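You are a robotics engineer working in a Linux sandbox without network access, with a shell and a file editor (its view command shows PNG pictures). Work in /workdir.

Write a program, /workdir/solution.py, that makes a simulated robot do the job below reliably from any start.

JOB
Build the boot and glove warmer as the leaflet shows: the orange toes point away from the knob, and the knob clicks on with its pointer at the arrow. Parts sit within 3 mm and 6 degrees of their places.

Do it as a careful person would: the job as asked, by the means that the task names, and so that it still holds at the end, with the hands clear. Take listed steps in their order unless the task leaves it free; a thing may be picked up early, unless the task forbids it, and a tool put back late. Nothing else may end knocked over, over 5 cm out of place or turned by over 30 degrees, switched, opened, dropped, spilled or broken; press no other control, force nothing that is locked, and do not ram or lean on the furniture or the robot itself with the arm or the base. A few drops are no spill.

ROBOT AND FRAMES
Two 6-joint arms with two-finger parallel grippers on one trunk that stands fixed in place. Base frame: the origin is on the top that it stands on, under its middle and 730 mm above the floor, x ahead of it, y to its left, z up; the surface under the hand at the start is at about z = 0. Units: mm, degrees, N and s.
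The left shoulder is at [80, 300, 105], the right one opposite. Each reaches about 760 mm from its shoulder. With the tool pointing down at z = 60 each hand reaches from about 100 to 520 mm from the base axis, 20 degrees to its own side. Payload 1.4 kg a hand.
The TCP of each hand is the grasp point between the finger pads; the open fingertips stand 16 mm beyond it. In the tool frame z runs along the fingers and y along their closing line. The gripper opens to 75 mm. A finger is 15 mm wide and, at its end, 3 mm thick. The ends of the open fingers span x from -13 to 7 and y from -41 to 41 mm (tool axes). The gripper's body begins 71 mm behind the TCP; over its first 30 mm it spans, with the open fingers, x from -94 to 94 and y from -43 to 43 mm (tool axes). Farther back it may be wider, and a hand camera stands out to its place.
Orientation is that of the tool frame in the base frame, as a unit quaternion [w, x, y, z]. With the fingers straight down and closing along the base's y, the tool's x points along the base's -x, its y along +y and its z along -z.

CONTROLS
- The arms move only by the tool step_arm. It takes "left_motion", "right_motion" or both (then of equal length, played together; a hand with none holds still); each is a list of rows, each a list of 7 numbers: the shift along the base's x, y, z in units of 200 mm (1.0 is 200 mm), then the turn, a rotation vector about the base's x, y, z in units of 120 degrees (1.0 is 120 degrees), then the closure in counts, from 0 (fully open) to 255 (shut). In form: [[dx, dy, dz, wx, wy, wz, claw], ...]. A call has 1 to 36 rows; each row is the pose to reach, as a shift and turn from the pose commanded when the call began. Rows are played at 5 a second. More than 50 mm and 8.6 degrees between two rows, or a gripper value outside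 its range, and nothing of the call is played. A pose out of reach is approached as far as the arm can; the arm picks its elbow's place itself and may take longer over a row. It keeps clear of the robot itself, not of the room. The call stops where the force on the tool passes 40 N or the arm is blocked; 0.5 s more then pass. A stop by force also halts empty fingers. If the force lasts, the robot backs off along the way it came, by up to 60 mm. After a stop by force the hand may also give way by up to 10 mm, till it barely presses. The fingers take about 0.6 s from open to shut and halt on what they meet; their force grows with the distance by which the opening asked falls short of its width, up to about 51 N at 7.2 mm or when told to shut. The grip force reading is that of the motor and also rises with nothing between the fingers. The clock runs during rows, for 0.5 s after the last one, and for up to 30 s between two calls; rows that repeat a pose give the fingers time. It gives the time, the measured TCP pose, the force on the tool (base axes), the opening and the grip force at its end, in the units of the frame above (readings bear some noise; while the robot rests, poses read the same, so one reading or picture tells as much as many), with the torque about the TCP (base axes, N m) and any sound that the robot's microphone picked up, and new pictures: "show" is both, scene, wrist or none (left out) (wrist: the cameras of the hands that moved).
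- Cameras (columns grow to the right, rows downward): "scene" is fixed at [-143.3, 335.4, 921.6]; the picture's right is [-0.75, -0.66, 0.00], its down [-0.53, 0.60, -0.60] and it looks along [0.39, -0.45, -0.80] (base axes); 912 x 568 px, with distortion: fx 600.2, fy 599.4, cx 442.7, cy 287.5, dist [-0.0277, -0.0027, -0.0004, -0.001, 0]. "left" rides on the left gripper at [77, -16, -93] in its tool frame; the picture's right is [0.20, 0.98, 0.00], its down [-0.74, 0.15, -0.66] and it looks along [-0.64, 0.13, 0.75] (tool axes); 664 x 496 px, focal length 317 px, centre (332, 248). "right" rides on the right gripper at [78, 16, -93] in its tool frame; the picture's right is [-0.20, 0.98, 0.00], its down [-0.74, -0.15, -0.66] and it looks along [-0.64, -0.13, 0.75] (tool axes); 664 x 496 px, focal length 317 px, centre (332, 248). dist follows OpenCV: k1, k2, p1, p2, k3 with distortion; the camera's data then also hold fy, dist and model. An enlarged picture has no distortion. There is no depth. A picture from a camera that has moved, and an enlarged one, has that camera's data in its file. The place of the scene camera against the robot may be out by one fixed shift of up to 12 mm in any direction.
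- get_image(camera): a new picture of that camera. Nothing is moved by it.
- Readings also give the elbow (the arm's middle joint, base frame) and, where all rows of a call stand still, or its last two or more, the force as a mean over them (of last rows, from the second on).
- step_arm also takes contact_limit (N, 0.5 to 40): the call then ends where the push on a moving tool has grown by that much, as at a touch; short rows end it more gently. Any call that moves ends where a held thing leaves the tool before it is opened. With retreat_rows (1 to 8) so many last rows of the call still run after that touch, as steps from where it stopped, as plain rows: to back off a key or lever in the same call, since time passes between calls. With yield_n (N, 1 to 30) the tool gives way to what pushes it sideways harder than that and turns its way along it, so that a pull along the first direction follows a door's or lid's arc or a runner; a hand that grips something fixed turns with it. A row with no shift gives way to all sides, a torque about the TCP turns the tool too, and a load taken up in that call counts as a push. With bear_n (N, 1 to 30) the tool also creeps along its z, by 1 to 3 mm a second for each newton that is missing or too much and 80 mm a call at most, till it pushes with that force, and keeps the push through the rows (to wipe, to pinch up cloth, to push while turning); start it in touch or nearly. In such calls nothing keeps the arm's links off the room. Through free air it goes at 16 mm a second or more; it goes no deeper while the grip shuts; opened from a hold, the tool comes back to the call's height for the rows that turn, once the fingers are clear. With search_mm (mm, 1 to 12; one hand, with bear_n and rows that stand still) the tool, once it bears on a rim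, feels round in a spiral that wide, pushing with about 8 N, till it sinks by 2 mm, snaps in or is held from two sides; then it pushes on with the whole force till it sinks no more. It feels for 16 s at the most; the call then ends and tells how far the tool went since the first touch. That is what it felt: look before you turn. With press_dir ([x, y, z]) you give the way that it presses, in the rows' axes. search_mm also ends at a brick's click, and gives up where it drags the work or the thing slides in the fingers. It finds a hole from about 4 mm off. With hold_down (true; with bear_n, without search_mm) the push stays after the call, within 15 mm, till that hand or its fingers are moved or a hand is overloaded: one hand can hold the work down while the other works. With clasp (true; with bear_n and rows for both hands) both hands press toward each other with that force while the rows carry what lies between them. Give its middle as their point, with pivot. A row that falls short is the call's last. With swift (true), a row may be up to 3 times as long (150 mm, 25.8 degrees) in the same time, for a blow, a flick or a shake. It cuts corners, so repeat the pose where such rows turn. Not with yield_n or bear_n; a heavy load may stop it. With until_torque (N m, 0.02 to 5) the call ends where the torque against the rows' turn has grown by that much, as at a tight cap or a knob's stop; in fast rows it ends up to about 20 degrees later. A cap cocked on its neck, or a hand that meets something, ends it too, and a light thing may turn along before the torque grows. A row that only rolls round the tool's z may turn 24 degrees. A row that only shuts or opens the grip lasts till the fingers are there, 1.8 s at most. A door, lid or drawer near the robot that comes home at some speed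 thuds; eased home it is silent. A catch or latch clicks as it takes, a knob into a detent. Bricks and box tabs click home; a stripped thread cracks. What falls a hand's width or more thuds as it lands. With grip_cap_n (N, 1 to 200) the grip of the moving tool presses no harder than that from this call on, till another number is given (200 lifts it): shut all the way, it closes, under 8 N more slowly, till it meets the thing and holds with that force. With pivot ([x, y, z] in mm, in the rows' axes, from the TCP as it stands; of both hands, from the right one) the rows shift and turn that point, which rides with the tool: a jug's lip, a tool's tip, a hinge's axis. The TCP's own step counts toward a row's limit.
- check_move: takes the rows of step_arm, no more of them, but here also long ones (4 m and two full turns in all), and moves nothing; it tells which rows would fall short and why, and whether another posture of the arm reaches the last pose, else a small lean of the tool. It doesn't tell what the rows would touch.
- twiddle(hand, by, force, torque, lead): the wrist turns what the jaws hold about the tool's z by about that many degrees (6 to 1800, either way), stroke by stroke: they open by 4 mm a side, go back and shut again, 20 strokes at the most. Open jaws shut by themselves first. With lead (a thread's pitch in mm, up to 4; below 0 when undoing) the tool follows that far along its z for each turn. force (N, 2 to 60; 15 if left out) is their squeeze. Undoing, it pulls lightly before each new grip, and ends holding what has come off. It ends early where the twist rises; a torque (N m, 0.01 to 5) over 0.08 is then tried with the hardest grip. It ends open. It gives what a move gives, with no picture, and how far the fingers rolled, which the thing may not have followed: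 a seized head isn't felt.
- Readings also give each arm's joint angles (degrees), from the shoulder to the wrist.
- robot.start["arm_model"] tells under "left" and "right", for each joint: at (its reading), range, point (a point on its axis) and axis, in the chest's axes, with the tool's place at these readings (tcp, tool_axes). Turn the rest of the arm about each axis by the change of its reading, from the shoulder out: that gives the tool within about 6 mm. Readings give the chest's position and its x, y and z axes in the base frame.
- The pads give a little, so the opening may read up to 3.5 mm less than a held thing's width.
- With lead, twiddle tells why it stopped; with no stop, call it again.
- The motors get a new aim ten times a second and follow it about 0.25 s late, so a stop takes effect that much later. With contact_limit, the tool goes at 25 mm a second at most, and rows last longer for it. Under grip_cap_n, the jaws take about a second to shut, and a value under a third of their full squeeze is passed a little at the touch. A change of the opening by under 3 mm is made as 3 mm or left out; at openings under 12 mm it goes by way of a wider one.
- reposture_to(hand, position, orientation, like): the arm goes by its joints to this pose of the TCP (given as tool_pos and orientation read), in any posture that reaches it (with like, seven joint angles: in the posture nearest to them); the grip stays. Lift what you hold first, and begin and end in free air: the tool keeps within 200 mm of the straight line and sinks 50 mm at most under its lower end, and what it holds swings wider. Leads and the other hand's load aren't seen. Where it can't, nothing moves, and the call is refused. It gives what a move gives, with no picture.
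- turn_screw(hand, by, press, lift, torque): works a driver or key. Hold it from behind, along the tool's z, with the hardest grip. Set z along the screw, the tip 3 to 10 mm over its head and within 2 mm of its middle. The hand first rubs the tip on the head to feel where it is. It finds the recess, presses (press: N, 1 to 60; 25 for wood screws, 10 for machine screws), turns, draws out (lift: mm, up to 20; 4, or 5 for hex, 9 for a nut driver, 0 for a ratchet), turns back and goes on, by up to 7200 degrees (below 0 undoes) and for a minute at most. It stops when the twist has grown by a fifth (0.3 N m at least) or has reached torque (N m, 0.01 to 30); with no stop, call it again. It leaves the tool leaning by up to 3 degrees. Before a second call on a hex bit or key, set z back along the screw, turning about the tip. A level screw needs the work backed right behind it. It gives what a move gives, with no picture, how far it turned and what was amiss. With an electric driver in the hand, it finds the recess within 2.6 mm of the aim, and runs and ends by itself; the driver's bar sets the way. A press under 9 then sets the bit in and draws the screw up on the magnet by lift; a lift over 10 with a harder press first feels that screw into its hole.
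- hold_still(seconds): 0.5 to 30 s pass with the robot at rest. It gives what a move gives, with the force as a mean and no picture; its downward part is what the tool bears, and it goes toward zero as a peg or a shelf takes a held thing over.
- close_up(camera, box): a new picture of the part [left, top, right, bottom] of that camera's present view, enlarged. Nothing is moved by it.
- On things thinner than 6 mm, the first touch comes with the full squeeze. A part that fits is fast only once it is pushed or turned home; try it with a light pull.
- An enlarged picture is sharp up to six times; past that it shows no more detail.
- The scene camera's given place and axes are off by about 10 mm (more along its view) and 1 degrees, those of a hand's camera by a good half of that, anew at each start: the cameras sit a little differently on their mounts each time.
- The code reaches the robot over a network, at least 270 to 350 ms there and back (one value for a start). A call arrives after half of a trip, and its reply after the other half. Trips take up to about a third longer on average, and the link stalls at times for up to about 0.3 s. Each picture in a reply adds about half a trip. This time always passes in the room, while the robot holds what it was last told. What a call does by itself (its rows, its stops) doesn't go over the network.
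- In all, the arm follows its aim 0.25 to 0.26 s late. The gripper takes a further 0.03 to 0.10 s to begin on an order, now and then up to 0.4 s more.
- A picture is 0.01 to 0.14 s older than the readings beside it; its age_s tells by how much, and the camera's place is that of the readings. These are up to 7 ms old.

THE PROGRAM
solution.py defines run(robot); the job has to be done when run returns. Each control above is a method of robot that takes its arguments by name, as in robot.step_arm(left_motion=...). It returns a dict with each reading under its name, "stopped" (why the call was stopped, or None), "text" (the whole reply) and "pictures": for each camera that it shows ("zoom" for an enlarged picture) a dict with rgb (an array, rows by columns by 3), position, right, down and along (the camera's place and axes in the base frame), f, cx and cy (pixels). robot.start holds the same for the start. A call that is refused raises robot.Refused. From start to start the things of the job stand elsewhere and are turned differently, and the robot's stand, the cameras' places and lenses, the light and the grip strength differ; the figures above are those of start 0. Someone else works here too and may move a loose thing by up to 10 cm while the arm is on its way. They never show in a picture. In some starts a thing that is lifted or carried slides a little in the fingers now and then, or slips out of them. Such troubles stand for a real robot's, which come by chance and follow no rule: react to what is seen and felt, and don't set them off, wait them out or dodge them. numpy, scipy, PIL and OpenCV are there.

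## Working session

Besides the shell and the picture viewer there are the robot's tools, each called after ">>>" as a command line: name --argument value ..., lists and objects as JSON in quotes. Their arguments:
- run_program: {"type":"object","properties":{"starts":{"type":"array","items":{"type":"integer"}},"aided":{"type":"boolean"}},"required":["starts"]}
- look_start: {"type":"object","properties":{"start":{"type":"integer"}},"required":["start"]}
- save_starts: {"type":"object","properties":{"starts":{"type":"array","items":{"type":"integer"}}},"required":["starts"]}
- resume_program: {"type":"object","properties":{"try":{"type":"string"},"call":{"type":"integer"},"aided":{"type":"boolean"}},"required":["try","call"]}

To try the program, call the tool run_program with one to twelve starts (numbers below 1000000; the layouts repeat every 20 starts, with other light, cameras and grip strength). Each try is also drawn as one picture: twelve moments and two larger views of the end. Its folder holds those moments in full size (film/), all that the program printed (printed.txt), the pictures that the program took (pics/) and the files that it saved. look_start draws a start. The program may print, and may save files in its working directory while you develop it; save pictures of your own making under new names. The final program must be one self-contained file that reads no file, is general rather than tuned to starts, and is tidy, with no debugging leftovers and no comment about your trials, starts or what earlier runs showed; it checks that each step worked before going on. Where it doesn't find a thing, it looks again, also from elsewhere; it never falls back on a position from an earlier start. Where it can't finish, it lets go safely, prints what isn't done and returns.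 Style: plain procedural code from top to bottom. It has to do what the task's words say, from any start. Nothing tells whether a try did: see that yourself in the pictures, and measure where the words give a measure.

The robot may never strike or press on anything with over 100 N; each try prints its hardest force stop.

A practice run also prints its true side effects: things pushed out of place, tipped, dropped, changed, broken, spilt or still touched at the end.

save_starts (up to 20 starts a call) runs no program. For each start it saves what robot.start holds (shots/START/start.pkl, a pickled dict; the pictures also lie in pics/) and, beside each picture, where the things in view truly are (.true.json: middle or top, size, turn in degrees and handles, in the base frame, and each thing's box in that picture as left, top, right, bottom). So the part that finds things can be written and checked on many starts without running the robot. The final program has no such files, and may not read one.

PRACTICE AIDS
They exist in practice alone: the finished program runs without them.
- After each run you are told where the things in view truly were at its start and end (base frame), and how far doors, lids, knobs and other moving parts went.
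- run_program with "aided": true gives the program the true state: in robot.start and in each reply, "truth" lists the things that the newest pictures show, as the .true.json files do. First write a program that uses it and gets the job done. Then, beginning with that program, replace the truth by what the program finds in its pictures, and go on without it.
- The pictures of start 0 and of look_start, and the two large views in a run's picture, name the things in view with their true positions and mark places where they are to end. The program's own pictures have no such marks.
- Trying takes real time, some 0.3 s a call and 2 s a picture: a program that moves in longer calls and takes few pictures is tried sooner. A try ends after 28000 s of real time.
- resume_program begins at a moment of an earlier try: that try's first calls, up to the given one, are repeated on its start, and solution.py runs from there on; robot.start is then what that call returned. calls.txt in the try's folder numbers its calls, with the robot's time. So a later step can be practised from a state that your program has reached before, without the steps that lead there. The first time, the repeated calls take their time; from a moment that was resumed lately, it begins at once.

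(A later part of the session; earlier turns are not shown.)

```bash
cd /workdir && cat src/e_motion.py
```

```text
# ---------------------------------------------------------------- keeping clear
# The moving arm is covered by balls (x, y, z, radius). The robot won't let them enter certain zones round its
# stand and its upper arms; each zone is a rounded box (pose, half sizes, radius) in the frame of the readings.

FINGER_BALLS = [(3, 2, 11, 6), (4, 4, -4, 6.5), (-10, 2, 7, 6.5), (2, 9, -27, 9), (-32, 5, -24, 13),
                (1, 17, -53, 12), (-45, 13, -55, 17), (-82, 16, -58, 14)]
BODY_BALLS = [(x, y, -81, 20) for x in (-6, -90) for y in (-22, 22)] + [(-44, 0, -115, 36), (-44, 0, -150, 33)]
ARM_BALLS = [(1, (0, 0, z), 46) for z in (110, 160, 210, 264)] + [(2, (x, 0, 55), 44) for x in (20, 75, 130, 185)] + [
    (3, (0, 0, 0), 48), (4, (0, 0, 0), 48)]
STAND_ZONES = [(shift(61, y, 0), (31, 106, 56), 0) for y in (300, -300)] + [
    (shift(-3, 0, 0), (0, 11, 30), 40), (shift(-80, 0, 322) @ rot_y(-19), (0, 0, 255), 20)]
ARM_ZONES = [(shift(-4, 0, 16), (4, 2, 22), 44), (shift(0, 0, 130), (4, 5, 130), 28)]
FOREIGN_HEIGHTS = (125, 200, 280)
PARKED = np.array([-95.0, 0, 80, 64, 90, 0])


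def hand_balls(hand, opening):
    camera = [(81, 18 * SIDE[hand], -100, 17), (89, 19 * SIDE[hand], -112, 17), (45, 10 * SIDE[hand], -102, 13)]
    fingers = [(x, s * (opening / 2 + y), z, r) for x, y, z, r in FINGER_BALLS for s in (1, -1)]
    return np.array(fingers + camera + BODY_BALLS)


def held_balls(held):
    """Balls that cover the part in the hand, in the tool's frame."""
    form = SHAPES[held.kind]
    radius = (form.high - form.low).min() / 2
    spans = [np.linspace(low + radius, high - radius, 1 + int((high - low - 2 * radius) / radius + 0.9))
             for low, high in zip(form.low, form.high)]
    centres = np.stack(np.meshgrid(*spans), axis=-1).reshape(-1, 3)
    return np.c_[apply(held.pose, centres), np.full(len(centres), 1.3 * radius)]


def holds_part(job, hand):
    return job.held is not None and job.held.hand == hand


def moving_balls(job, hand):
    balls = hand_balls(hand, job.opening[hand])
    return np.vstack([balls, held_balls(job.held)]) if holds_part(job, hand) else balls


def footprints(bodies, margin):
    """Map of the cells under these bodies, or within so many cells of them."""
    covered = np.zeros(MAP_CELLS, np.uint8)
    for form, T in bodies:
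        for part in form.pieces:
            fill(covered, (apply(T, part.points)[:, 1::-1] - MAP_CORNER[::-1]) / CELL)
    return cv2.dilate(covered, cv2.getStructuringElement(cv2.MORPH_ELLIPSE, (2 * margin + 1,) * 2))


def foreign_map(job):
    """Cells taken by wide things that are no part of the job: where no table was seen and no part stands."""
    unknown = ~job.bare & (MAP_POINTS[..., 0] > 170) & (footprints(table_bodies(job, doubtful=False), 8) == 0)
    unknown = cv2.morphologyEx(unknown.astype(np.uint8), cv2.MORPH_CLOSE, np.ones((5, 5)))
    return cv2.morphologyEx(unknown, cv2.MORPH_OPEN, np.ones((25, 25))) > 0


def surroundings(job, hand, but=None, parked=False):
    """What this arm has to keep clear of. Foreign things are taken to be the taller the farther off they are."""
    other_q = PARKED if parked else job.q[OTHER[hand]]
    bodies = table_bodies(job, but) + (placed(thing_pose(job.state, but), but.extras) if but else [])
    bodies.append((shape(arm_shape(true_links(job.state, OTHER[hand], other_q), True).pieces[2:]), np.eye(4)))
    foreign = foreign_map(job)
    free = [~foreign | (MAP_POINTS[..., 0] < start) for start in (0, 485, 530)]
    fields = [CELL * np.minimum(cv2.distanceTransform(cells.astype(np.uint8), cv2.DIST_L2, 5), 999) for cells in free]
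    return SimpleNamespace(bodies=bodies, fields=fields, other_q=other_q)


def room_around(scene, points, table=True):
    """Distance from each point to the nearest obstacle, correct up to some 100 mm."""
    cells = np.clip(np.round((points[:, :2] - MAP_CORNER) / CELL).astype(int), 0, np.array(MAP_CELLS) - 1)
    room = points[:, 2].copy() if table else np.full(len(points), 999.0)
    for field, height in zip(scene.fields, FOREIGN_HEIGHTS):
        room = np.minimum(room, np.hypot(field[cells[:, 0], cells[:, 1]], np.maximum(points[:, 2] - height, 0)))
    tree = cKDTree(points, balanced_tree=False, compact_nodes=False)
    for form, T in scene.bodies:
        for part in form.pieces:
            near = np.array(tree.query_ball_point(apply(T, part.centre), part.radius + 90), int)
            near = near[np.linalg.norm(points[near] - apply(T, part.centre), axis=1) - part.radius < room[near]]
            beyond = apply(inverse(T), points[near]).astype(np.float32) @ FACETS.T.astype(np.float32)
            room[near] = np.minimum(room[near], (beyond - part.reach.astype(np.float32)).max(1, initial=-99))
    return room


def room_to_zones(zones, frame, points):
    gaps = []
    for T, half, radius in zones:
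        beyond = abs(apply(inverse(frame @ T), points)) - half
        gaps.append(np.linalg.norm(np.maximum(beyond, 0), axis=-1) + np.minimum(beyond.max(-1), 0) - radius)
    return np.min(gaps, axis=0)


def clearances(job, hand, q, balls, scene, reserve=4):
    """Gap to the nearest obstacle for each row of joint readings and each ball of the hand and the arm."""
    def centres(links):
        return np.concatenate([apply(links[-1], balls[:, :3])] + [apply(links[link], [at]) for link, at, _ in ARM_BALLS], axis=1)

    links = link_poses(hand, q)
    read, other = centres(links), link_poses(OTHER[hand], scene.other_q)
    room = np.minimum(room_to_zones(STAND_ZONES, np.eye(4), read), room_to_zones(ARM_ZONES, other[1], read))
    room[:, :len(balls)] = np.minimum(room[:, :len(balls)], room_to_zones(ARM_ZONES, links[1], read[:, :len(balls)]))
    room = np.minimum(room - reserve, room_around(scene, centres(true_links(job.state, hand, q)).reshape(-1, 3)).reshape(room.shape))
    return room - np.r_[balls[:, 3], [radius for _, _, radius in ARM_BALLS]]


def refused(job, hand, q):
    """Whether these joint readings are close to some that the arm has failed to reach."""
    return np.any(np.abs(q[..., None, :] - job.refused[hand]).max(-1) < 6, axis=-1)


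def refuse(job, hand, q):
    job.refused[hand] = np.vstack([job.refused[hand], q])
    raise Trouble(f'the {hand} arm was held up on its way')


def stop_costs(job, hand, stops, balls, scene, margin):
    """Cost of each series of tool poses, given along the first axis; infinite where one can't be taken."""
    q = joints_for(job.state, hand, stops)
    room = np.where(refused(job, hand, q), -99, joint_room(q)).min(0)
    costs = np.full(room.shape, np.inf)
    fine = room > margin
    if fine.any():
        gaps = clearances(job, hand, q[:, fine].reshape(-1, 6), balls, scene, 1.5 * margin)
        gaps = gaps.reshape(len(stops), fine.sum(), -1).min(0)
        twisted = np.abs(q[0][fine][:, 4:] - (90, 0)) @ (0.012, 0.005)
        costs[fine] = np.where(gaps.min(1) > margin - 3, 3 * np.exp(-gaps / 7).sum(1) + 4 * np.exp(-room[fine] / 5) + twisted, np.inf)
    return costs


def raised_joints(job, hand, q, rise):
    """The same hand position higher up, with the fingers leaning outward as far as that takes."""
    T = true_tool(job.state, hand, q)
    outward = rot_z(SIDE[hand] * q[0])
    leaning = outward @ rot_y(-np.arange(0, 70, 5)) @ inverse(outward)
    options = joints_for(job.state, hand, shift(*T[:3, 3] + (0, 0, rise)) @ leaning @ shift(*-T[:3, 3]) @ T)
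    return options[joint_room(options) > 2][:1]


def find_route(job, hand, goal):
    """Joint readings from the present ones to the goal, between which the arm can move evenly."""
    start, scene = job.q[hand], surroundings(job, hand)
    balls = moving_balls(job, hand)
    nodes = [start, goal] + [q for end in (start, goal) for rise in (50, 120, 210) for q in raised_joints(job, hand, end, rise)]
    for share in (0, 0.5, 1):
        turn, *_, roll = start + share * (goal - start)
        nodes.append(np.array([turn, -15, 95, 60, 90, roll]))
    random = np.random.default_rng(0)
    for _ in range(3):
        points = np.array(nodes[:2] + [q for q in nodes[2:] if not refused(job, hand, q)])
        first, second = np.triu_indices(len(points), 1)
        legs = points[first] + np.linspace(0, 1, 26)[:, None, None] * (points[second] - points[first])
        gaps = clearances(job, hand, legs.reshape(-1, 6), balls, scene).reshape(*legs.shape[:2], -1)
        allowed = np.minimum(gaps[[0, -1], 0].min(0) - 2, 4)
        tools = true_tool(job.state, hand, legs)
        lengths = np.sum(np.tensordot((1, 3), gap(tools[1:], tools[:-1]), 1), axis=0)
        graph = np.zeros((len(points), len(points)))
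        graph[first, second] = (40 + lengths) * (1 + 25 * np.exp(-gaps.min(2) / 12).mean(0)) * np.all(gaps > allowed, axis=(0, 2))
        previous = dijkstra(graph, False, 1, return_predecessors=True)[1]
        if previous[0] >= 0:
            route = [0]
            while route[-1] != 1:
                route.append(previous[route[-1]])
            return points[route]
        guesses = points[random.integers(len(points), size=60)] + random.normal(size=(60, 6)) * (15, 15, 15, 20, 20, 30)
        guesses = guesses[joint_room(guesses) > 2]
        nodes += list(guesses[np.argsort(-clearances(job, hand, guesses, balls, scene).min(1))[:8]])
    raise Trouble(f'the {hand} arm has no clear way')


# ---------------------------------------------------------------- moving and looking

def note_reply(job, reply):
    job.reply = reply
    job.q = {hand: read_joints(reply, hand) for hand in SIDE}
    return reply


def play_rows(job, hand, poses, **options):
    """One call that takes the tool's pose reading through these poses."""
    now = tool_pose(hand, job.q[hand])
    shifts = (poses[:, :3, 3] - now[:3, 3]) / 200
    turns = Rotation.from_matrix(poses[:, :3, :3] @ now[:3, :3].T).as_rotvec(degrees=True) / 120
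    closure = 255 if job.gripping[hand] else round(255 * (1 - job.opening[hand] / 75))
    rows = np.c_[shifts, turns, np.full(len(poses), closure)].tolist()
    reply = note_reply(job, job.robot.step_arm(**{hand + '_motion': rows}, **options))
    job.heard += str(reply.get('heard', ''))
    if job.held and reply[job.held.hand + '_grip_width'] < job.held.width - 6:
        kind, job.lost, job.held = job.held.kind, held_pose(job)[:2, 3], None
        raise Trouble(f'the {kind} slipped out of the fingers')
    return reply


def stay(job, hand, rows, **options):
    return play_rows(job, hand, np.array([tool_pose(hand, job.q[hand])] * rows), **options)


def follow(job, hand, route):
    """Move evenly in the joints from each set of readings to the next."""
    job.play[hand] = np.zeros(6)
    for goal in route:
        fine = tool_pose(hand, np.linspace(job.q[hand], goal, 41))
        distance, angle = gap(fine[1:], fine[:-1])
        steps = int(40 * max(distance.max() / 40, angle.max() / 7.5)) + 1
        poses = tool_pose(hand, np.linspace(job.q[hand], goal, steps + 1)[1:])
        for chunk in np.array_split(poses, 1 + (steps - 1) // 22):
            if play_rows(job, hand, chunk)['stopped'] or gap(tool_pose(hand, job.q[hand]), chunk[-1])[0] > 25:
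                refuse(job, hand, goal)


def travel(job, hand, goal):
    """Go to these joint readings by a clear way, with the other arm parked."""
    for arm, q in ((OTHER[hand], PARKED), (hand, goal)):
        if abs(job.q[arm] - q).max() > (8 if arm != hand else 0.3):
            follow(job, arm, find_route(job, arm, q)[1:])


def hand_pose(job, hand):
    return true_tool(job.state, hand, job.q[hand] + job.play[hand])


def held_pose(job):
    return hand_pose(job, job.held.hand) @ job.held.pose


def slide(job, hand, T, step=20, **options):
    """Move the tool in a straight line to the true pose T, by so many mm a row."""
    q = joints_for(job.state, hand, T) - job.play[hand]
    if joint_room(q) < -1.5:
        raise Trouble(f'a pose is out of the {hand} arm\'s reach')
    now = tool_pose(hand, job.q[hand])
    twist = to_twist(inverse(now) @ tool_pose(hand, q))
    steps = min(36, 1 + int(max(np.linalg.norm(twist[:3]) / step, np.linalg.norm(twist[3:]) / 5)))
    return play_rows(job, hand, now @ from_twist(np.linspace(0, 1, steps + 1)[1:, None] * twist), **options)


def reach(job, hand, T, within, step, point=(0, 0, 0)):
    """Slide the tool to the pose T and correct it until this point of it is so near its place."""
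    for _ in range(5):
        slide(job, hand, T, step)
        now = hand_pose(job, hand)
        if np.linalg.norm((apply(now, point) - apply(T, point)) * (1, 1, 0.4)) < within and gap(now, T)[1] < 0.5 + within:
            return
    if gap(now, T)[0] > 5:
        refuse(job, hand, joints_for(job.state, hand, T))


def take_view(job, hand):
    return make_view(stay(job, hand, 1, show='wrist')['pictures'][hand], job.reply, hand)


def look(job, hand):
    """Take a picture with this hand and study it."""
    view = take_view(job, hand)
    if holds_part(job, hand):
        measure_held(job, view)
    view.seen = study(job, view)
    job.play[hand] = view.q - job.q[hand]
    return view


def look_at(job, spot):
    """Look steeply down at a point from close by, with the hand that can do so best."""
    count, options = 1500, []
    turns = rot_z(job.random.uniform(0, 360, count)) @ rot_x(job.random.uniform(-30, 30, count)) @ rot_y(
        job.random.uniform(-10, 50, count)) @ TOOL_DOWN
    sights = np.c_[job.random.uniform((-0.65, -0.45), (0.65, -0.3), (count, 2)), np.ones(count)]
    for hand in SIDE:
        targets = apply(true_mount(job.state, hand), sights * job.random.uniform(200, 270, (count, 1)))
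        tools = shift(*(spot - np.einsum('nij,nj->ni', turns[:, :3, :3], targets)).T) @ turns
        rays = apply(tools, MOUNT[hand][:3, 3]) - spot
        slant = np.degrees(np.arccos(rays[:, 2] / np.linalg.norm(rays, axis=1)))
        costs = stop_costs(job, hand, tools[None], moving_balls(job, hand), surroundings(job, hand, parked=True), 6)
        costs += 0.1 * slant + 0.2 * np.maximum(175 - tools[:, 2, 3], 0)
        if holds_part(job, hand):
            costs += np.where(abs(sights[:, 0]) > 0.5, 3 + 0.2 * np.maximum(215 - tools[:, 2, 3], 0), np.inf)
        options.append((costs.min(), hand, tools[costs.argmin()]))
    cost, hand, tool = min(options, key=lambda option: option[0])
    if cost == np.inf:
        return None
    if not holds_part(job, hand):
        job.opening[hand], job.gripping[hand] = 75, False
    travel(job, hand, joints_for(job.state, hand, tool))
    return look(job, hand)


def find_all(job):
    """Look round until every thing is surely placed: first where one was last known, then where no table was seen."""
    x, y = MAP_POINTS[..., 0], MAP_POINTS[..., 1]
    unsearched = (x > -80) & (x < 540) & (abs(y) < 800) & ~foreign_map(job) & (footprints([(STAND, np.eye(4))], 0) == 0)
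    for _ in range(40):
        if not any(missing(job, kind) > 0 for kind in NEEDED):
            job.lost = None
            return
        doubtful = [thing for thing in job.things if thing.unsure and thing.eye is not None]
        promise = 1 + 30.0 * ~job.bare
        if job.lost is not None:
            promise += 300 * np.exp(-np.hypot(x - job.lost[0], y - job.lost[1]) / 60)
        promise *= unsearched & (footprints(table_bodies(job), 6) == 0)
        best = cv2.GaussianBlur(promise, (0, 0), 8).argmax()
        spot = middle_of(job, doubtful[0]) if doubtful else np.array([x.flat[best], y.flat[best], 25])
        view = look_at(job, spot)
        if doubtful and doubtful[0].unsure and doubtful[0] in job.things:
            if doubtful[0] is job.base:
                job.lost, job.base.eye = spot[:2], None
            else:
                forget(job, doubtful[0])
        elif not doubtful:
            unsearched &= np.hypot(x - spot[0], y - spot[1]) > 45
            unsearched &= ~view.bare if view else True
    raise Failure('not found: ' + ', '.join(kind for kind in NEEDED if missing(job, kind) > 0))
```

```bash
cd /workdir && cat src/f_task.py
```

```text
# ---------------------------------------------------------------- choosing how to hold a part
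# A hold is the tool's pose in the part's frame. For each kind of part, in the leaflet's order: its holds with
# their widths and penalties, the turns that leave it the same, how deep it goes onto its seats, those seats
# in the base's frame, and the pushes that are tried to get it home.

def grips(frame, width, sides, tilts, back=0.0, rise=0.0, penalty=0.0):
    """Holds across the frame's y, from these sides and at these tilts, with the TCP so far short of its origin."""
    leaning = shift(0, 0, rise * np.cos(np.radians(tilts))) @ rot_y(-np.array(tilts))
    holds = frame @ rot_z(np.array(sides))[:, None] @ leaning @ TOOL_DOWN @ shift(0, 0, -back)
    return [(hold, width, penalty) for hold in holds.reshape(-1, 4, 4)]


def part_facts(holds, turns, depth, seats, pushes=(10, 16)):
    holds, widths, penalties = map(np.array, zip(*holds))
    return SimpleNamespace(holds=holds, widths=widths, penalties=penalties, turns=rot_z(np.array(turns)),
                           depth=depth, seats=seats, pushes=pushes)


def seats_at(places, height):
    return [shift(x, y, height) for x, y in places]


AROUND, TILTS = np.arange(0, 360, 15), np.r_[-180:-48:12, -48:72:6, 72:180:12]
PARTS = {
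    'filter': part_facts(grips(shift(0, 0, 61), 12, [90], np.r_[-36:70:6])
                         + grips(shift(0, 0, 55), 30, [0], [-108, -90, -72, -60, -54, -48, 48, 54, 60, 72, 90, 108], 13),
                         [0, 180], 40, [shift(SLOT_X, 0, 20)], (16, 22, 28, 30)),
    'knob': part_facts(grips(shift(0, 0, 9), 30, AROUND, TILTS, 8, 3), [0], 11.5,
                       [shift(SHAFT_X, 0, DECK) @ rot_z(180)], (16, 22, 28, 30)),
    'short tube': part_facts(grips(shift(0, 0, 50), 42, [0], TILTS), AROUND, 18, seats_at(FRONT_SEATS + REAR_SEATS, DECK)),
    'glove nozzle': part_facts(grips(shift(0, 0, 20), 42, [0], TILTS), AROUND, 18, seats_at(FRONT_SEATS, DECK + 70)),
    'long tube': part_facts(grips(shift(0, 0, 72), 42, [0], TILTS), AROUND, 18, seats_at(REAR_SEATS, DECK + 70)),
    'boot nozzle': part_facts(grips(shift(0, 0, 36), 42, [0, 180], TILTS)
                              + grips(shift(25, 0, 42), 42, [0, 180], TILTS, penalty=8)
                              + grips(shift(0, 0, 28) @ rot_x(90), 56, [0, 180], np.r_[-180:180:15], -1),
                              [0], 18, seats_at(REAR_SEATS, DECK + 170)),
}
HOVER = 18


def opening_for(width, margin=3):
    return min(width + 10 + 4 * margin, 75)


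def station_costs(job, hand, kind, places, holds, widths, scene, margin=3, sink=0):
    """For each place of a part and each hold, the cost of working there and the best pose of the tool.

    To push, the arm must be free to aim so many mm lower without meeting its own post.
    """
    part = PARTS[kind]
    tools = np.array(places)[:, None, None] @ part.turns[:, None] @ holds
    costs = np.full(tools.shape[:3], np.inf)
    for width in set(widths):
        chosen = (abs(tools[..., 2, 1]) < 0.14) & (tools[..., 2, 2] < -0.3) & (widths == width)
        stops, balls = shift(0, 0, [[0], [part.depth + HOVER]]) @ tools[chosen], hand_balls(hand, opening_for(width, margin))
        costs[chosen] = stop_costs(job, hand, stops, balls, scene, margin)
        if sink:
            empty = SimpleNamespace(bodies=[], fields=[], other_q=scene.other_q)
            costs[chosen] += np.minimum(stop_costs(job, hand, shift(0, 0, -sink) @ stops[:1], balls, empty, 0) / 2, 12)
    costs += 0.02 * lean(tools @ TOOL_DOWN) + (25 if sink else 5) * np.maximum(tools[..., 2, 0], 0)
    return costs.min(1), np.take_along_axis(tools, costs.argmin(1)[:, None, :, None, None], 1)[:, 0]


def seat_costs(job, hand, kind, holds, widths, margin=3):
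    seats, scene = thing_pose(job.state, job.base) @ np.array(job.seats[kind]), surroundings(job, hand, parked=True)
    return station_costs(job, hand, kind, seats, holds, widths, scene, margin, 0.6 * PARTS[kind].pushes[-1])


def later_scene(job, hand, kind, but=None):
    """The surroundings as they will be once all parts up to this kind are fitted."""
    scene, kinds = surroundings(job, hand, but, parked=True), list(PARTS)
    scene.bodies += [(SHAPES[fitted], thing_pose(job.state, job.base) @ seat)
                     for fitted in kinds[:kinds.index(kind) + 1] for seat in job.seats[fitted]]
    return scene


def hemmed_in(job, thing):
    """Whether no hand will get at this part when its turn comes, as the warmer grows beside it."""
    part, place = PARTS[thing.kind], thing_pose(job.state, thing)
    return all(station_costs(job, hand, thing.kind, [place], part.holds, part.widths,
                             later_scene(job, hand, thing.kind, thing))[0].min() == np.inf for hand in SIDE)


def free_places(job, kind, lying):
    """A choice of poses in which a part could be stood, or also laid, on the table."""
    form, scene, places = SHAPES[kind], surroundings(job, 'left', parked=True), []
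    scene.bodies.append((STAND, np.eye(4)))
    for stance in [np.eye(4)] + (STANCES[kind][1:2] if lying else []):
        x, y = job.random.uniform((90, -480), (440, 480), (900, 2)).T
        reach = np.linalg.norm(apply(stance, form.points)[:, :2], axis=1).max()
        free = room_around(scene, np.c_[x, y, np.full(len(x), 10)], False) > reach + 22
        turn, roll = job.random.uniform(0, 360, (2, len(x)))
        poses = shift(x, y, 0) @ rot_z(turn) @ stance @ rot_z(roll * form.round)
        places += list(poses[free][:60 if headless(kind, stance) else 400])
    return np.array(places)


def costs_to_go(job, kind, places):
    """What it costs to bring the part home, if need be by way of these places: from each hold, and from each place."""
    part, there, from_hold = PARTS[kind], {}, {}
    for hand in SIDE:
        there[hand] = station_costs(job, hand, kind, places, part.holds, part.widths, later_scene(job, hand, kind))[0]
        from_hold[hand] = seat_costs(job, hand, kind, part.holds, part.widths)[0].min(0)
    for _ in range(4):
        from_place = np.min([(there[hand] + from_hold[hand] + part.penalties).min(1) for hand in SIDE], axis=0) + 10
        from_hold = {hand: np.minimum(from_hold[hand], (there[hand] + from_place[:, None]).min(0)) for hand in SIDE}
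    return from_hold, from_place


def choose_pick(job, things):
    """Among things of one kind: the thing, hand, hold, width and margin that lead to a seat most easily."""
    kind, options = things[0].kind, []
    part, fallen = PARTS[kind], any(thing.stance[2, 2] < 0.9 for thing in things)
    ahead = {hand: seat_costs(job, hand, kind, part.holds, part.widths)[0].min(0) for hand in SIDE}
    for margin, enough in ((3, 28), (3, np.inf), (0, np.inf)):
        for hand in SIDE:
            for thing in things:
                place, scene = thing_pose(job.state, thing), surroundings(job, hand, thing, parked=True)
                costs, tools = station_costs(job, hand, kind, [place], part.holds, part.widths, scene, margin)
                costs = costs[0] + part.penalties + ahead[hand] + thing.failures * job.random.uniform(5, 7, len(part.holds))
                best = costs.argmin()
                options.append((costs[best], thing, hand, inverse(place) @ tools[0, best], part.widths[best], margin))
        cost, *choice = min(options, key=lambda option: option[0])
        if cost < enough:
            return choice
        ahead = costs_to_go(job, kind, free_places(job, kind, fallen))[0]
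    raise Trouble(f'no hand can take a {kind}')


def choose_goal(job, due):
    """Where the held part goes: if its kind is due, the number of a seat and its pose there; else None and a place."""
    held = job.held
    hold = inverse(held.pose)[None], np.array([held.width])
    costs, tools = seat_costs(job, held.hand, held.kind, *hold, 0.5)
    if held.kind == due and costs.min() < 50 and held.failures < 2:
        return costs.argmin(), tools[costs.argmin(), 0] @ held.pose
    places = free_places(job, held.kind, held.fallen)
    costs, tools = station_costs(job, held.hand, held.kind, places, *hold, surroundings(job, held.hand, parked=True), 0.5)
    costs = costs[:, 0] + np.minimum(costs_to_go(job, held.kind, places)[1], 400)
    if costs.min() == np.inf:
        raise Trouble(f'there is no place to put the {held.kind}')
    return None, tools[costs.argmin(), 0] @ held.pose


# ---------------------------------------------------------------- handling a part

def standoff(job, hand, kind, place, tool):
    """A height over a grip at which the fingers clear the part, or as near to that as the arm can."""
    least = PARTS[kind].depth + HOVER
    heights = np.linspace(least, max(least, apply(place, SHAPES[kind].points)[:, 2].max() - tool[2, 3] + 36), 8)
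    within = joint_room(joints_for(job.state, hand, shift(0, 0, heights) @ tool)) > 2
    return heights[within].max(initial=least)


def draw_back(job, hand, kind, place, width):
    """Open the fingers and lift them clear of the part at this place."""
    job.held, job.opening[hand], job.gripping[hand] = None, opening_for(width), False
    stay(job, hand, 3)
    tool = hand_pose(job, hand)
    slide(job, hand, shift(0, 0, standoff(job, hand, kind, place, tool)) @ tool, 15)


def pick(job, thing, hand, hold, width, margin):
    """Take a thing, unless it is no longer where it was or the fingers don't close on it as they should."""
    kind, planned = thing.kind, thing_pose(job.state, thing)
    height = standoff(job, hand, kind, planned, planned @ hold)
    thing.failures += 1
    job.opening[hand], job.gripping[hand] = opening_for(width, margin), False
    travel(job, hand, joints_for(job.state, hand, shift(0, 0, height) @ planned @ hold))
    for height in (height - 18, 0):
        seen = look(job, hand).seen
        if thing not in seen or max(gap(planned, thing_pose(job.state, thing))) > 12:
            thing.unsure |= thing not in seen
            return
        reach(job, hand, shift(0, 0, height) @ thing_pose(job.state, thing) @ hold, 1.5, 15)
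    look(job, hand)
    place = thing_pose(job.state, thing)
    slip = to_twist(inverse(hand_pose(job, hand)) @ place @ hold) * (1, 0, 1, 0, 1, 0)
    job.gripping[hand] = True
    if not -4.5 < stay(job, hand, 5)[hand + '_grip_width'] - width < 2:
        draw_back(job, hand, kind, place, width)
        return
    job.held = SimpleNamespace(kind=kind, hand=hand, width=width, pose=from_twist(slip) @ inverse(hold),
                               unslipped=inverse(hold), seen=False, fallen=thing.stance[2, 2] < 0.9, failures=0)
    job.opening[hand] = width
    if thing.extras:
        thing.kind, thing.stance, thing.extras, thing.unsure = 'rest', np.eye(4), [], False
    elif thing in job.things:
        job.things.remove(thing)
    slide(job, hand, shift(0, 0, PARTS[kind].depth + HOVER) @ hand_pose(job, hand), 12)
    look(job, hand)


def bring(job, goal, within, step=10):
    """Move the held part in a straight line to this pose."""
    reach(job, job.held.hand, goal @ inverse(job.held.pose), within, step, job.held.pose[:3, 3])


def carry(job, goal):
    travel(job, job.held.hand, joints_for(job.state, job.held.hand, goal @ inverse(job.held.pose)))
    look(job, job.held.hand)


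def press(job, force, rows, **options):
    """Push the held part straight down."""
    stay(job, job.held.hand, rows, bear_n=force, press_dir=[0, 0, -1], **options)


def set_down(job, goal):
    """Put the held part on the table, to be taken again in another way."""
    held = job.held
    carry(job, shift(0, 0, PARTS[held.kind].depth + HOVER) @ goal)
    bring(job, shift(0, 0, 8) @ goal, 1.5)
    look(job, held.hand)
    bring(job, shift(0, 0, 2) @ goal, 1.5, 4)
    press(job, 2, 6)
    place = held_pose(job)
    stance = np.eye(4) if goal[2, 2] > 0.9 else STANCES[held.kind][1]
    turn = heading(place) if goal[2, 2] > 0.9 else heading(place @ rot_y(-90)) + 180 * (stance[0, 2] < 0)
    x, y, _ = place[:3, 3] - apply(rot_z(turn), stance[:3, 3])
    thing = add_thing(job, held.kind, x, y, turn, stance, (3, 3, 3))
    thing.unsure = False
    job.things.append(thing)
    draw_back(job, held.hand, held.kind, place, held.width)
    look(job, held.hand)


def twisted(kind, error):
    return abs(heading(error)) if len(PARTS[kind].turns) <= 2 else 0


def push_home(job, seat):
    """Line the held part up over its seat, given in the base's frame, and push it on. Returns whether it is home."""
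    held, part = job.held, PARTS[job.held.kind]

    def above(height):
        return thing_pose(job.state, job.base) @ shift(0, 0, height) @ seat

    def error():
        return inverse(above(0)) @ held_pose(job)

    def height():
        return error()[2, 3]

    planned = above(0)
    carry(job, above(part.depth + HOVER))
    for _ in range(4):
        if job.base.unsure or gap(planned, above(0))[0] > 12 or not held.seen:
            return False
        bring(job, above(part.depth + 7), 1.2)
        look(job, held.hand)
        bring(job, above(part.depth + 3), 0.8, 3)
        job.heard = ''
        press(job, 8, 9)
        if height() > part.depth - 3:
            press(job, 12, 5, search_mm=3)
        for force in part.pushes:
            home = 'snap' in job.heard if held.kind == 'knob' else height() < (0 if held.kind == 'filter' else 1.5)
            if not home and height() < part.depth - 3:
                press(job, force, 8)
        press(job, 1, 10)
        look(job, held.hand)
        if height() < 3 and (held.kind != 'knob' or 'snap' in job.heard):
            if twisted(held.kind, error()) > 2.5:
                slide(job, held.hand, held_pose(job) @ rot_z(-heading(error())) @ inverse(held.pose))
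            return True
        slide(job, held.hand, shift(0, 0, part.depth + 10 - height()) @ hand_pose(job, held.hand), 6)
        look(job, held.hand)
    return False


def check_seat(job, kind, seat, view):
    """See that a part is on its seat, from this view or else from others. If it isn't, its seat is open again."""
    for _ in range(3):
        error = measure_seated(job, view, kind, seat) if view else None
        if error is not None and error[2, 3] < 3 and lean(error) < 5 and twisted(kind, error) < 5:
            return
        view = look_at(job, apply(thing_pose(job.state, job.base) @ seat, SHAPES[kind].middle))
    job.base.extras = [body for body in job.base.extras if body[1] is not seat]
    job.done.remove(kind)
    job.seats[kind].append(seat)
    place = thing_pose(job.state, job.base) @ seat
    job.lost = place[:2, 3]
    if error is not None:
        place = place @ error
        job.things.append(add_thing(job, kind, *place[:2, 3], heading(place), shift(0, 0, place[2, 3]), (2, 2, 3)))
    raise Trouble(f'the {kind} is not on its seat')


# ---------------------------------------------------------------- the job

SURVEY = np.array([[-14.0, -43, 111, 82, 107, -88], [14, -25, 119, 40, 25, 106], [19, -21, 116, 66, 33, 101],
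                   [-64, -8, 97, 55, 51, 99], [-89, -40, 113, 82, 67, 105], [-130, -29, 101, 81, 57, 112]])


def study_survey(job, views):
    """Calibrate on these views and find in them as many of the things as they show."""
    for hand in SIDE:
        own = [view for view in views if view.hand == hand]
        for view in own:
            calibrate_on_fingers(job, view)
        job.charts[hand] = colour_chart(table_colour(job, own))
    for _ in range(2):
        job.bare[:] = False
        for view in views:
            study(job, view)


def survey(job):
    """Look over the whole table with both hands, from high above everything on it."""
    views = []
    for hand in SIDE:
        x, y, _ = tool_pose(hand, job.q[hand])[:3, 3]
        raised = shift(x, y, 200) @ rot_z(SIDE[hand] * job.q[hand][0]) @ rot_y(-22) @ TOOL_DOWN
        follow(job, hand, [solve_joints(hand, raised)])
        for q in SURVEY:
            follow(job, hand, [q])
            views.append(take_view(job, hand))
    study_survey(job, views)
    find_all(job)
    job.base = next(thing for thing in job.things if thing.kind == 'base')


def next_things(job, kind):
    """The parts to choose from: those of this kind, but first any that should be moved out of the warmer's way."""
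    for thing in job.things:
        if thing.kind in PARTS and not thing.checked:
            thing.checked = True
            if hemmed_in(job, thing):
                return [thing]
    return [thing for thing in job.things if thing.kind == kind]


def advance(job, kind):
    """Take the next step with a part of this kind."""
    find_all(job)
    held = job.held
    if held is None:
        pick(job, *choose_pick(job, next_things(job, kind)))
        return
    number, goal = choose_goal(job, kind)
    seat = inverse(thing_pose(job.state, job.base)) @ goal
    if number is None:
        set_down(job, goal)
    elif push_home(job, seat):
        del job.seats[kind][number]
        job.done.append(kind)
        job.base.extras.append((SHAPES[kind], seat))
        draw_back(job, held.hand, kind, goal, held.width)
        check_seat(job, kind, seat, look(job, held.hand))
    else:
        held.failures += 1


def install(job, kind):
    """Fill all the seats for one kind of part."""
    troubles = 0
    for _ in range(12 + 6 * len(job.seats[kind])):
        try:
            advance(job, kind)
        except Trouble as trouble:
            print(f'{kind}: {trouble}')
            troubles += 1
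        if not job.seats[kind]:
            return
        if troubles > 8:
            break
    raise Failure(f'a {kind} could not be fitted')


def new_job(robot):
    job = SimpleNamespace(robot=robot, state=np.tile(ARM_MEAN, 2), spread=np.diag(np.tile(ARM_SPREAD, 2) ** 2),
                          things=[], base=None, held=None, done=[], charts={}, bare=np.zeros(MAP_CELLS, bool),
                          play={hand: np.zeros(6) for hand in SIDE}, opening=dict.fromkeys(SIDE, 75.0),
                          gripping=dict.fromkeys(SIDE, False), seats={kind: list(part.seats) for kind, part in PARTS.items()},
                          refused={hand: np.zeros((0, 6)) for hand in SIDE}, lost=None, heard='',
                          random=np.random.default_rng(0))
    note_reply(job, robot.start)
    return job


def run(robot):
    job = new_job(robot)
    survey(job)
    for kind in PARTS:
        if job.seats[kind]:
            install(job, kind)
    for hand in SIDE:
        travel(job, hand, PARKED)
```

```bash
cd /workdir && cat src/z_debug.py; cat tmp/b2.py; cat dev/ed.py
```

```text
# ================================================================ DEBUG ONLY
import pickle, time, sys, traceback, copy
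np.set_printoptions(precision=1, suppress=True, linewidth=200)
DBG = SimpleNamespace(n=0, job=None, looks=0, truth=[], log=open('trace.txt', 'w'), fits=[], calls=open('calls.pkl', 'wb'), zoom=False, resume=None, t0=time.time(), limit=3600, max_looks=220)
_KIND = {'air filter': 'filter', 'timer knob': 'knob', 'filter rest': 'rest', 'warmer base': 'base'}


def say(*a, loud=False):
    print(*a, file=DBG.log, flush=True)
    if loud:
        print(*a)


class Spy:
    def __init__(self, robot):
        self._r, self.start, self.Refused = robot, robot.start, robot.Refused

    def __getattr__(self, name):
        def call(**kw):
            if time.time() - DBG.t0 > DBG.limit or DBG.looks > DBG.max_looks:
                raise SystemError('guard')
            r = getattr(self._r, name)(**kw)
            DBG.n += 1
            pickle.dump((DBG.n, name, kw, {k: v for k, v in r.items() if k not in ('pictures',)}), DBG.calls); DBG.calls.flush()
            if 'truth' in r and r.get('pictures'):
                DBG.truth = r['truth']
            if name == 'step_arm':
                h = 'left' if 'left_motion' in kw else 'right'
                job = DBG.job
                T = true_tool(job.state, h, read_joints(r, h) + job.play[h])
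                o = {k: v for k, v in kw.items() if 'motion' not in k}
                extra = [l for l in r['text'].split('\n') if not l.startswith(('left_', 'right_', 'chest', 't:', 'truth', 'stopped')) and 'joints allow' not in l and len(l) < 400 and l]
                s = ''
                if job.held and job.held.hand == h and job.base:
                    P = inverse(thing_pose(job.state, job.base)) @ T @ job.held.pose
                    s = 'part %s' % P[:3, 3]
                say('  c%d t%.1f %s n%d' % (DBG.n, r['t'], h[0], len(kw[h + '_motion'])), T[:3, 3], s, 'F', np.array(r[h + '_ft_force']), 'w', r[h + '_grip_width'], ' '.join('%s=%s' % kv for kv in o.items() if kv[0] not in ('press_dir', 'show')), (r['stopped'] or '')[:110], ' | '.join(extra)[:300] if 'show' not in o else '')
            return r
        return call


def snapshot(job):
    return {k: v for k, v in vars(job).items() if k not in ('robot', 'reply', 'charts')}


_fit_pose = fit_pose
def fit_pose(*a):
    r = _fit_pose(*a)
    DBG.fits.append(r)
    return r


def truth_of(kind, T):
    c = apply(T, (SHAPES[kind].low + SHAPES[kind].high) / 2)
    o = [(np.linalg.norm(c - t['centre']), i) for i, t in enumerate(DBG.truth) if _KIND.get(t['name'], t['name']) == kind]
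    if not o:
        return ''
    t = DBG.truth[min(o)[1]]
    return 'est-true %s true %s yaw %s tilt %s' % (c - t['centre'], t['centre'], t['yaw'], t['tilt'])


_take_view = take_view
def take_view(job, hand):
    view = _take_view(job, hand)
    DBG.looks += 1
    pic = job.reply['pictures'][hand]
    reply = {k: v for k, v in job.reply.items() if k not in ('pictures', 'text')}
    call, zoom = DBG.n, None
    if DBG.zoom and job.held and DBG.zoom(job):
        z = job.robot.close_up(camera=hand, box=[170, 60, 500, 306])['pictures']['zoom']
        zoom = dict(z, rgb=cv2.imencode('.png', z['rgb'])[1])
    pickle.dump(dict(job=snapshot(job), hand=hand, call=call, zoom=zoom, reply=reply, picture={k: v for k, v in pic.items() if k != 'rgb'},
                     jpg=cv2.imencode('.png', pic['rgb'])[1], tables=getattr(DBG, 'tables', None)), open('look%03d.pkl' % DBG.looks, 'wb'))
    return view


_table_colour = table_colour
def table_colour(job, views):
    t = _table_colour(job, views)
    DBG.tables = {**getattr(DBG, 'tables', {}), views[0].hand: t}
    return t


_look = look
def look(job, hand, *a, **k):
    DBG.fits = []
    t0 = time.process_time()
    view = _look(job, hand, *a, **k)
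    say(' LOOK %d %.1fs seen' % (DBG.looks, time.process_time() - t0), [t.kind[:2] for t in view.seen], 'shares', ' '.join('%.2f/%d' % (f.share, f.count) for f in DBG.fits[:7]), 'play', np.array2string(job.play[hand], precision=2), 'unsure', [t.kind for t in job.things if t.unsure])
    if job.held and job.held.hand == hand:
        P = held_pose(job)
        B = inverse(thing_pose(job.state, job.base)) @ P
        say('   held slip', to_twist(job.held.pose @ inverse(job.held.unslipped)), 'in base', B[:3, 3], 'axis', np.degrees(B[:2, 2]), 'head %.1f' % heading(B), truth_of(job.held.kind, P))
    if DBG.truth and job.base:
        say('   base', job.state[job.base.slot], truth_of('base', thing_pose(job.state, job.base)))
    return view


def traced(name, text):
    inner = globals()[name]

    def outer(job, *a, **k):
        say('%s c%d' % (name.upper(), DBG.n), text(job, *a))
        t0 = time.process_time()
        r = inner(job, *a, **k)
        if name.startswith('choose'):
            say('  (%.1fs)' % (time.process_time() - t0))
        return r
    globals()[name] = outer


traced('pick', lambda job, thing, hand, hold, w, m: '%s %s at %s tilt %.0f%s%s' % (thing.kind, hand, job.state[thing.slot], lean(hold @ TOOL_DOWN) * np.sign(1e-6 - hold[2, 0]), ' TIGHT' * (m < 3), ' STANCE %s w%d' % (thing.stance[2], w) if thing.stance[2, 2] < .9 else ''))
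traced('set_down', lambda job, goal: goal[:3, 3])
traced('push_home', lambda job, goal: '%s %s' % (job.held.kind, goal[:3, 3]))
traced('choose_pick', lambda job, things: things[0].kind)
traced('choose_goal', lambda job, due: '')
traced('look_at', lambda job, spot: '%s missing %s' % (spot, {k: missing(job, k) for k in NEEDED if missing(job, k)}))
_measure_seated = measure_seated
def measure_seated(job, view, kind, seat):
    e = _measure_seated(job, view, kind, seat)
    say('SEATED', kind, None if e is None else to_twist(e), '%.2f/%d' % (DBG.fits[-1].share, DBG.fits[-1].count), truth_of(kind, thing_pose(job.state, job.base) @ seat))
    return e


_advance = advance
def advance(job, kind):
    try:
        _advance(job, kind)
    except Trouble as t:
        say('TROUBLE c%d' % DBG.n, t)
        raise


_new_job = new_job
def new_job(robot):
    DBG.job = _new_job(Spy(robot))
    return DBG.job


_survey = survey
def survey(job):
    if DBG.resume:
        d = pickle.load(open(DBG.resume, 'rb'))
        vars(job).update(d['job'])
        for t in job.things:
            t.extras = [(SHAPES[min(SHAPES, key=lambda k: abs(SHAPES[k].high - f.high).sum())], T) for f, T in t.extras]
        DBG.tables, DBG.n = d['tables'], d['call']
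        job.charts = {h: colour_chart(t) for h, t in d['tables'].items()}
        look(job, d['hand'])
        return
    _survey(job)
    for t in job.things:
        say('THING', t.kind, job.state[t.slot], '?' * int(t.unsure))
    say('missing', {k: missing(job, k) for k in NEEDED if missing(job, k)})


_run = run
def run(robot):
    t0 = time.time()
    try:
        _run(robot)
    except Exception:
        say(traceback.format_exc())
        print(traceback.format_exc().strip().split('\n')[-1])
    say('done', len(DBG.job.done), 'calls', DBG.n, 'looks', DBG.looks, 'real %.0f s' % (time.time() - t0), 'cpu %.0f' % time.process_time(), loud=True)
import sys;sys.path.insert(0,'dev')
from ba import *
N=pickle.load(open('tmp/near.pkl','rb'))
def groups(kind,step=1):
    G=[]
    for r,n,T,w in N[kind][::step]:
        job,v=load_look(r,n);back=inverse(view_camera(job,v));v.rgb=v.pic=None
        held=job.held
        tb=[b for b in table_bodies(job) if gap(back@b[1],T)[0]>.1]
        sc=placed(back,robot_bodies(job,v)+tb+([] if w=='held' else held_bodies(job,v)))
        f=lib._fp(v,T,np.diag(np.square([2,2,1.5,1,1,2] if w=='table' else [2,1,2,1,3,1])),lambda T:visible_edges(v,T,[(SHAPES[kind],np.eye(4))],sc)) if hasattr(lib,'_fp') else None
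        v.slopes={}
        if f.share>.6 and f.count>40: G.append(dict(views=[v],T=f.pose,T0=T if w=='table' else f.pose,screens=sc,w=w,id=(r,n)))
    return G
import off;lib._fp=off._fp
def boot(p):
    r=p.r;o=[(p.xh,p.zb),(p.xb,p.zb),(p.xt,p.zc),(p.xt,p.zd),(p.xe,p.zt),(p.xf,p.zt),(p.xh,p.zg)]
    body=rounded([(x,y,z) for x,z in o for y in(-p.w,p.w)],r)
    vents=[bar(p.v0+k*p.vp-p.vw,p.v0+k*p.vp+p.vw,p.vl,p.vz,1) for k in range(5)]
    return shape([turned([(p.rn-p.ch,0),(p.rn,p.ch),(p.rn,20)]),body],vents)
if __name__=='__main__':
    G=groups('boot nozzle');print(len(G))
    P=dict(r=2.5,xh=-18.5,zb=22.5,xb=20,xt=49.5,zc=40,zd=48,xe=43,zt=53.5,xf=-13,zg=49,w=18.5,v0=2,vp=8,vw=1.5,vl=12.9,vz=56.2,rn=21,ch=.6)
    for k in range(2): P=bundle(boot,P,G,prior=2,iters=5,fixed=('rn','ch'),pose_prior=(3,3,2,1.5,1.5,3))
    F=[g['fits'][0] for g in G if g['fits']];print('share',np.percentile([f.good.mean() for f in F],[5,25,50,75]))
    ims=[]
    for f in F[::len(F)//12][:12]:
        v=f.view;c=project(v,apply(f.pose,(15,0,28)))*3;s=3*55*v.f/apply(f.pose,(15,0,28))[2]
        ims.append(cv2.warpAffine(draw(v,[f],3),np.array([[180/s,0,180-c[0]*180/s],[0,180/s,180-c[1]*180/s]]),(360,360),flags=cv2.INTER_AREA))
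    cv2.imwrite('tmp/b.png',np.vstack([np.hstack(ims[i:i+4]) for i in (0,4,8)]))
def sub(path, old, new):
    s=open(path).read()
    assert s.count(old)==1, (path, old[:60], s.count(old))
    open(path,'w').write(s.replace(old,new))
def between(path, a, b, new):
    s=open(path).read(); i=s.index(a); j=s.index(b,i) if b else len(s)
    open(path,'w').write(s[:i]+new+s[j:])
```

```bash
cd /workdir && cat dev/ba.py | head -80; cat dev/off.py
```

```text
from off import *
def bundle(build,P,groups,prior=1.0,iters=6,fixed=(),pose_prior=(3,3,3,2,2,2),quiet=False):
    """groups: list of dict(views, T, screens)"""
    names=[k for k in P if k not in fixed];P=dict(P);P0=dict(P)
    for g in groups: g.setdefault('T0',g['T'])
    for it in range(iters):
        form=build(SimpleNamespace(**P));alt=[build(SimpleNamespace(**{**P,k:P[k]+1e-3})) for k in names]
        n=len(names)+6*len(groups);H=np.zeros((n,n));b=np.zeros(n);stat=[]
        for gi,g in enumerate(groups):
            T=g['T'];g['fits']=[]
            for v in g['views']:
                e=visible_edges(v,T,[(form,np.eye(4))],g['screens'])
                if len(e)<3: continue
                pts,px,nn=edges_in_view(v,T,e);mm=pts[:,2]/v.f
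                reach=max(2,round((1.6 if it<2 else .9)/np.median(mm)))
                off,found=find_edges(v,px,nn,e[:,6],reach)
                Jp=edge_jacobian(v,T,e,pts,nn);N=Jp[:,:3];J=np.zeros((len(e),n));J[:,len(names)+6*gi:][:,:6]=Jp
                m=e[:,6]!=0
                if m.any():
                    idx=cKDTree(form.marks[:,:3]).query(e[m,:3])[1]
                    for k,f in enumerate(alt):
                        if len(f.marks)==len(form.marks): J[m,k]=np.sum((f.marks[idx,:3]-form.marks[idx,:3])*N[m],1)/1e-3
                if (~m).any():
                    No=N[~m];here=np.sum(No*e[~m,:3],1);S=np.array([(No@p.points.T).max(1) for p in form.pieces])
                    dist=np.array([abs((e[~m,:3]@FACETS.T-p.reach).max(1)) for p in form.pieces])
                    which=(abs(S-here)+dist).argmin(0)
                    for k,f in enumerate(alt):
                        d=np.zeros(len(No))
                        for pi in set(which):
                            w=which==pi;p0=form.pieces[pi].points
                            sc=No[w]@p0.T;sc=sc-sc.max(1,keepdims=True);dd=np.linalg.norm(e[~m,:3][w][:,None]-p0,axis=2)
                            wt=np.exp(sc/np.linalg.norm(No[w],axis=1)[:,None]/.03)/(dd+.3);wt/=wt.sum(1,keepdims=True)
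                            d[w]=np.sum(wt*(No[w]@(f.pieces[pi].points-p0).T),1)/1e-3
                        J[~m,k]=d
                sig=np.hypot(.35,(.35 if it<2 else .12)/mm);w=found/sig**2/(1+(off/sig/1.5)**2)**2
                H+=J.T@(J*w[:,None]);b+=J.T@(w*off);stat.append((off*mm)[found])
                g['fits'].append(SimpleNamespace(view=v,pose=T,edges=e,good=found&(abs(off)<1.5*sig)))
            s=slice(len(names)+6*gi,len(names)+6*gi+6);K=g.get('K',np.diag(1/np.square(pose_prior)));H[s,s]+=K;b[s]-=K@to_twist(inverse(g['T0'])@T)
        for k,nm in enumerate(names): H[k,k]+=1/prior**2;b[k]-=(P[nm]-P0[nm])/prior**2
        x=np.linalg.solve(H,b)
        for k,nm in enumerate(names): P[nm]+=x[k]
        for gi,g in enumerate(groups): g['T']=g['T']@from_twist(x[len(names)+6*gi:][:6])
    sd=np.sqrt(np.diag(np.linalg.inv(H)));r=np.concatenate(stat)
    print('median |res| mm %.3f n %d'%(np.median(abs(r)),len(r)));print(', '.join('%s=%.2f(%.2f)'%(nm,P[nm],sd[k]) for k,nm in enumerate(names)))
    return P
def sheet(fits,path='tmp/b.png',cols=2,k=1):
    ims=[draw(f.view,[f],k) for f in fits];ims+=[0*ims[0]]*(-len(ims)%cols)
    cv2.imwrite(path,np.vstack([np.hstack(ims[i:i+cols]) for i in range(0,len(ims),cols)]))
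import sys,pickle,time;sys.path.insert(0,'/workdir/dev')
import lib;from lib import *
np.set_printoptions(precision=1,suppress=True,linewidth=170)
def newjob():
    return SimpleNamespace(state=np.tile(ARM_MEAN,2),spread=np.diag(np.tile(ARM_SPREAD,2)**2),things=[],done=[],held=None,base=None,lost=None,fallen=set(),refused={h:np.zeros((0,6)) for h in SIDE},charts={},bare=np.zeros(MAP_CELLS,bool))
def survey_log(run):
    L=pickle.load(open(f'/workdir/runs/{run}/log.pkl','rb'));V=[]
    for k,d,kw in L:
        if k=='go' and d['pictures']:
            h=kw['h'];v=make_view(d['pictures'][h],d,h);V.append(v)
    return V,L[-1][2]['truth']
def draw(v,fits,k=2,gamma=.7):
    im=cv2.resize((255*(np.clip(v.image,0,255)/255)**gamma).astype('u1')[...,::-1],None,fx=k,fy=k,interpolation=cv2.INTER_CUBIC)
    for f in fits:
        if not hasattr(f,'edges'): continue
        P,uv,n=edges_in_view(v,f.pose,f.edges)
        for u,m,g in zip((uv+.5)*k-.5,n,f.good):
            cv2.circle(im,tuple((u*16).astype(int)),16,(0,255,0) if g else (0,0,255),-1,cv2.LINE_AA,4)
    return im
def classes(v):
    C=dict(table=(120,170,190),pale=(255,255,255),black=(0,0,0),blue=(200,80,0),orange=(0,110,255),yellow=(0,255,255),brown=(20,60,110),red=(0,0,200),navy=(100,0,0))
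    im=sum(v.masks[k][...,None]*np.array(c) for k,c in C.items())+(1-sum(v.masks.values()))[...,None]*np.array((200,0,200))
    return im.clip(0,255).astype('u1')
FITS=[]
_fp=lib.fit_pose
def fp(*a):
    r=_fp(*a);r.view=a[0];FITS.append(r);return r
lib.fit_pose=fp
RUNS=['006_start%d'%i for i in (23,24,27,31,35,38,19,0)]
KIND={'air filter':'filter','timer knob':'knob','filter rest':'rest','warmer base':'base'}
def true_part(t):
    k=KIND.get(t['name'],t['name'])
    if k not in SHAPES: return None
    turn={'base':90,'filter':90,'rest':90,'boot nozzle':90,'knob':-90}.get(k,0)
    T=shift(*t['centre'][:2],t['foot_top_z'][0])@rot_z(t['yaw']+turn)
    if k=='boot nozzle': T=T@shift(-15.5,0,0)
    return SimpleNamespace(kind=k,pose=T)
def wrap(a,p=360): return (a+p/2)%p-p/2
def compare(job,tr):
    P=[p for p in map(true_part,tr) if p and p.kind!='rest'];s='';used=[]
    for p in P:
        c=[(np.linalg.norm(job.state[t.slot][:2]-p.pose[:2,3]),i) for i,t in enumerate(job.things) if t.kind==p.kind]
        if not c or min(c)[0]>35: s+=' MISS[%s %s]'%(p.kind,p.pose[:2,3]);continue
        d,i=min(c);used.append(i);t=job.things[i];s+=' %s%s:%.0f'%(p.kind[:2],'?'*int(t.unsure),d)
        if p.kind in('base','boot nozzle','filter'): s+='/%.0f'%wrap(job.state[t.slot][2]-heading(p.pose),180 if p.kind=='filter' else 360)
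    for i,t in enumerate(job.things):
        if i not in used: s+=' FALSE[%s %s]'%(t.kind,job.state[t.slot])
    return s
def mapim(job):
    im=np.where(job.bare[...,None],(150,200,220),(60,60,60)).astype('u1')
    for f,T in table_bodies(job):
        for p in f.pieces: cv2.polylines(im,[cv2.convexHull(((apply(T,p.points)[:,:2]-MAP_CORNER)/CELL)[:,::-1].astype('i4'))],True,(0,0,255))
    return im[::-1,::-1]
_CH={}
def load_look(run,n):
    import glob
    d=pickle.load(open(glob.glob(f'/workdir/runs/{run}*/look%03d.pkl'%n)[0],'rb'));job=SimpleNamespace(**d['job']);job.charts={}
    for h,t in (d['tables'] or {}).items():
        if tuple(t) not in _CH: _CH[tuple(t)]=colour_chart(t)
        job.charts[h]=_CH[tuple(t)]
    for t in job.things:
        t.extras=[(SHAPES[min(SHAPES,key=lambda k:abs(SHAPES[k].high-f.high).sum())],T) for f,T in t.extras]
    pic=dict(d['picture'],rgb=cv2.imdecode(d['jpg'],1));job.reply=d['reply']
    v=make_view(pic,d['reply'],d['hand']);v.rgb=pic['rgb'];v.pic=pic;v.call=d['call'];v.reply=d['reply']
    return job,v
def redo(job,v):
    FITS.clear();lib.take_view=lambda job,hand:v
    lib.look(job,v.hand);return list(FITS)
def layout_truth(n):
    import glob,json
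    tr={}
    for f in sorted(glob.glob(f'/workdir/shots/{n%20}/pics/*.true.json')):
        d=json.load(open(f))
        for t in (d if isinstance(d,list) else d['things']): tr[(t['name'],tuple(t['centre']))]=t
    return list(tr.values())
def survey_views(run):
    import os,glob
    n=int(run.split('start')[1])
    if os.path.exists(f'/workdir/runs/{run}/log.pkl'): V,tr=survey_log(run)
    else:
        V=[];tr=[]
        for i in range(1,13):
            d=pickle.load(open(f'/workdir/runs/{run}/look%03d.pkl'%i,'rb'));V.append(make_view(dict(d['picture'],rgb=cv2.imdecode(d['jpg'],1)),d['reply'],d['hand']));tr+=d['reply'].get('truth',[])
    u={}
    for t in tr+layout_truth(n): u.setdefault((t['name'],round(t['centre'][0]/8),round(t['centre'][1]/8)),t)
    out=[]
    for t in u.values():
        if not any(o['name']==t['name'] and np.linalg.norm(np.subtract(o['centre'],t['centre']))<10 for o in out): out.append(t)
    return V,out
def load_calls(run):
    import glob
    f=open(glob.glob(f'/workdir/runs/{run}*/calls.pkl')[0],'rb');L=[]
    try:
        while 1: L.append(pickle.load(f))
    except EOFError: pass
    return L
```

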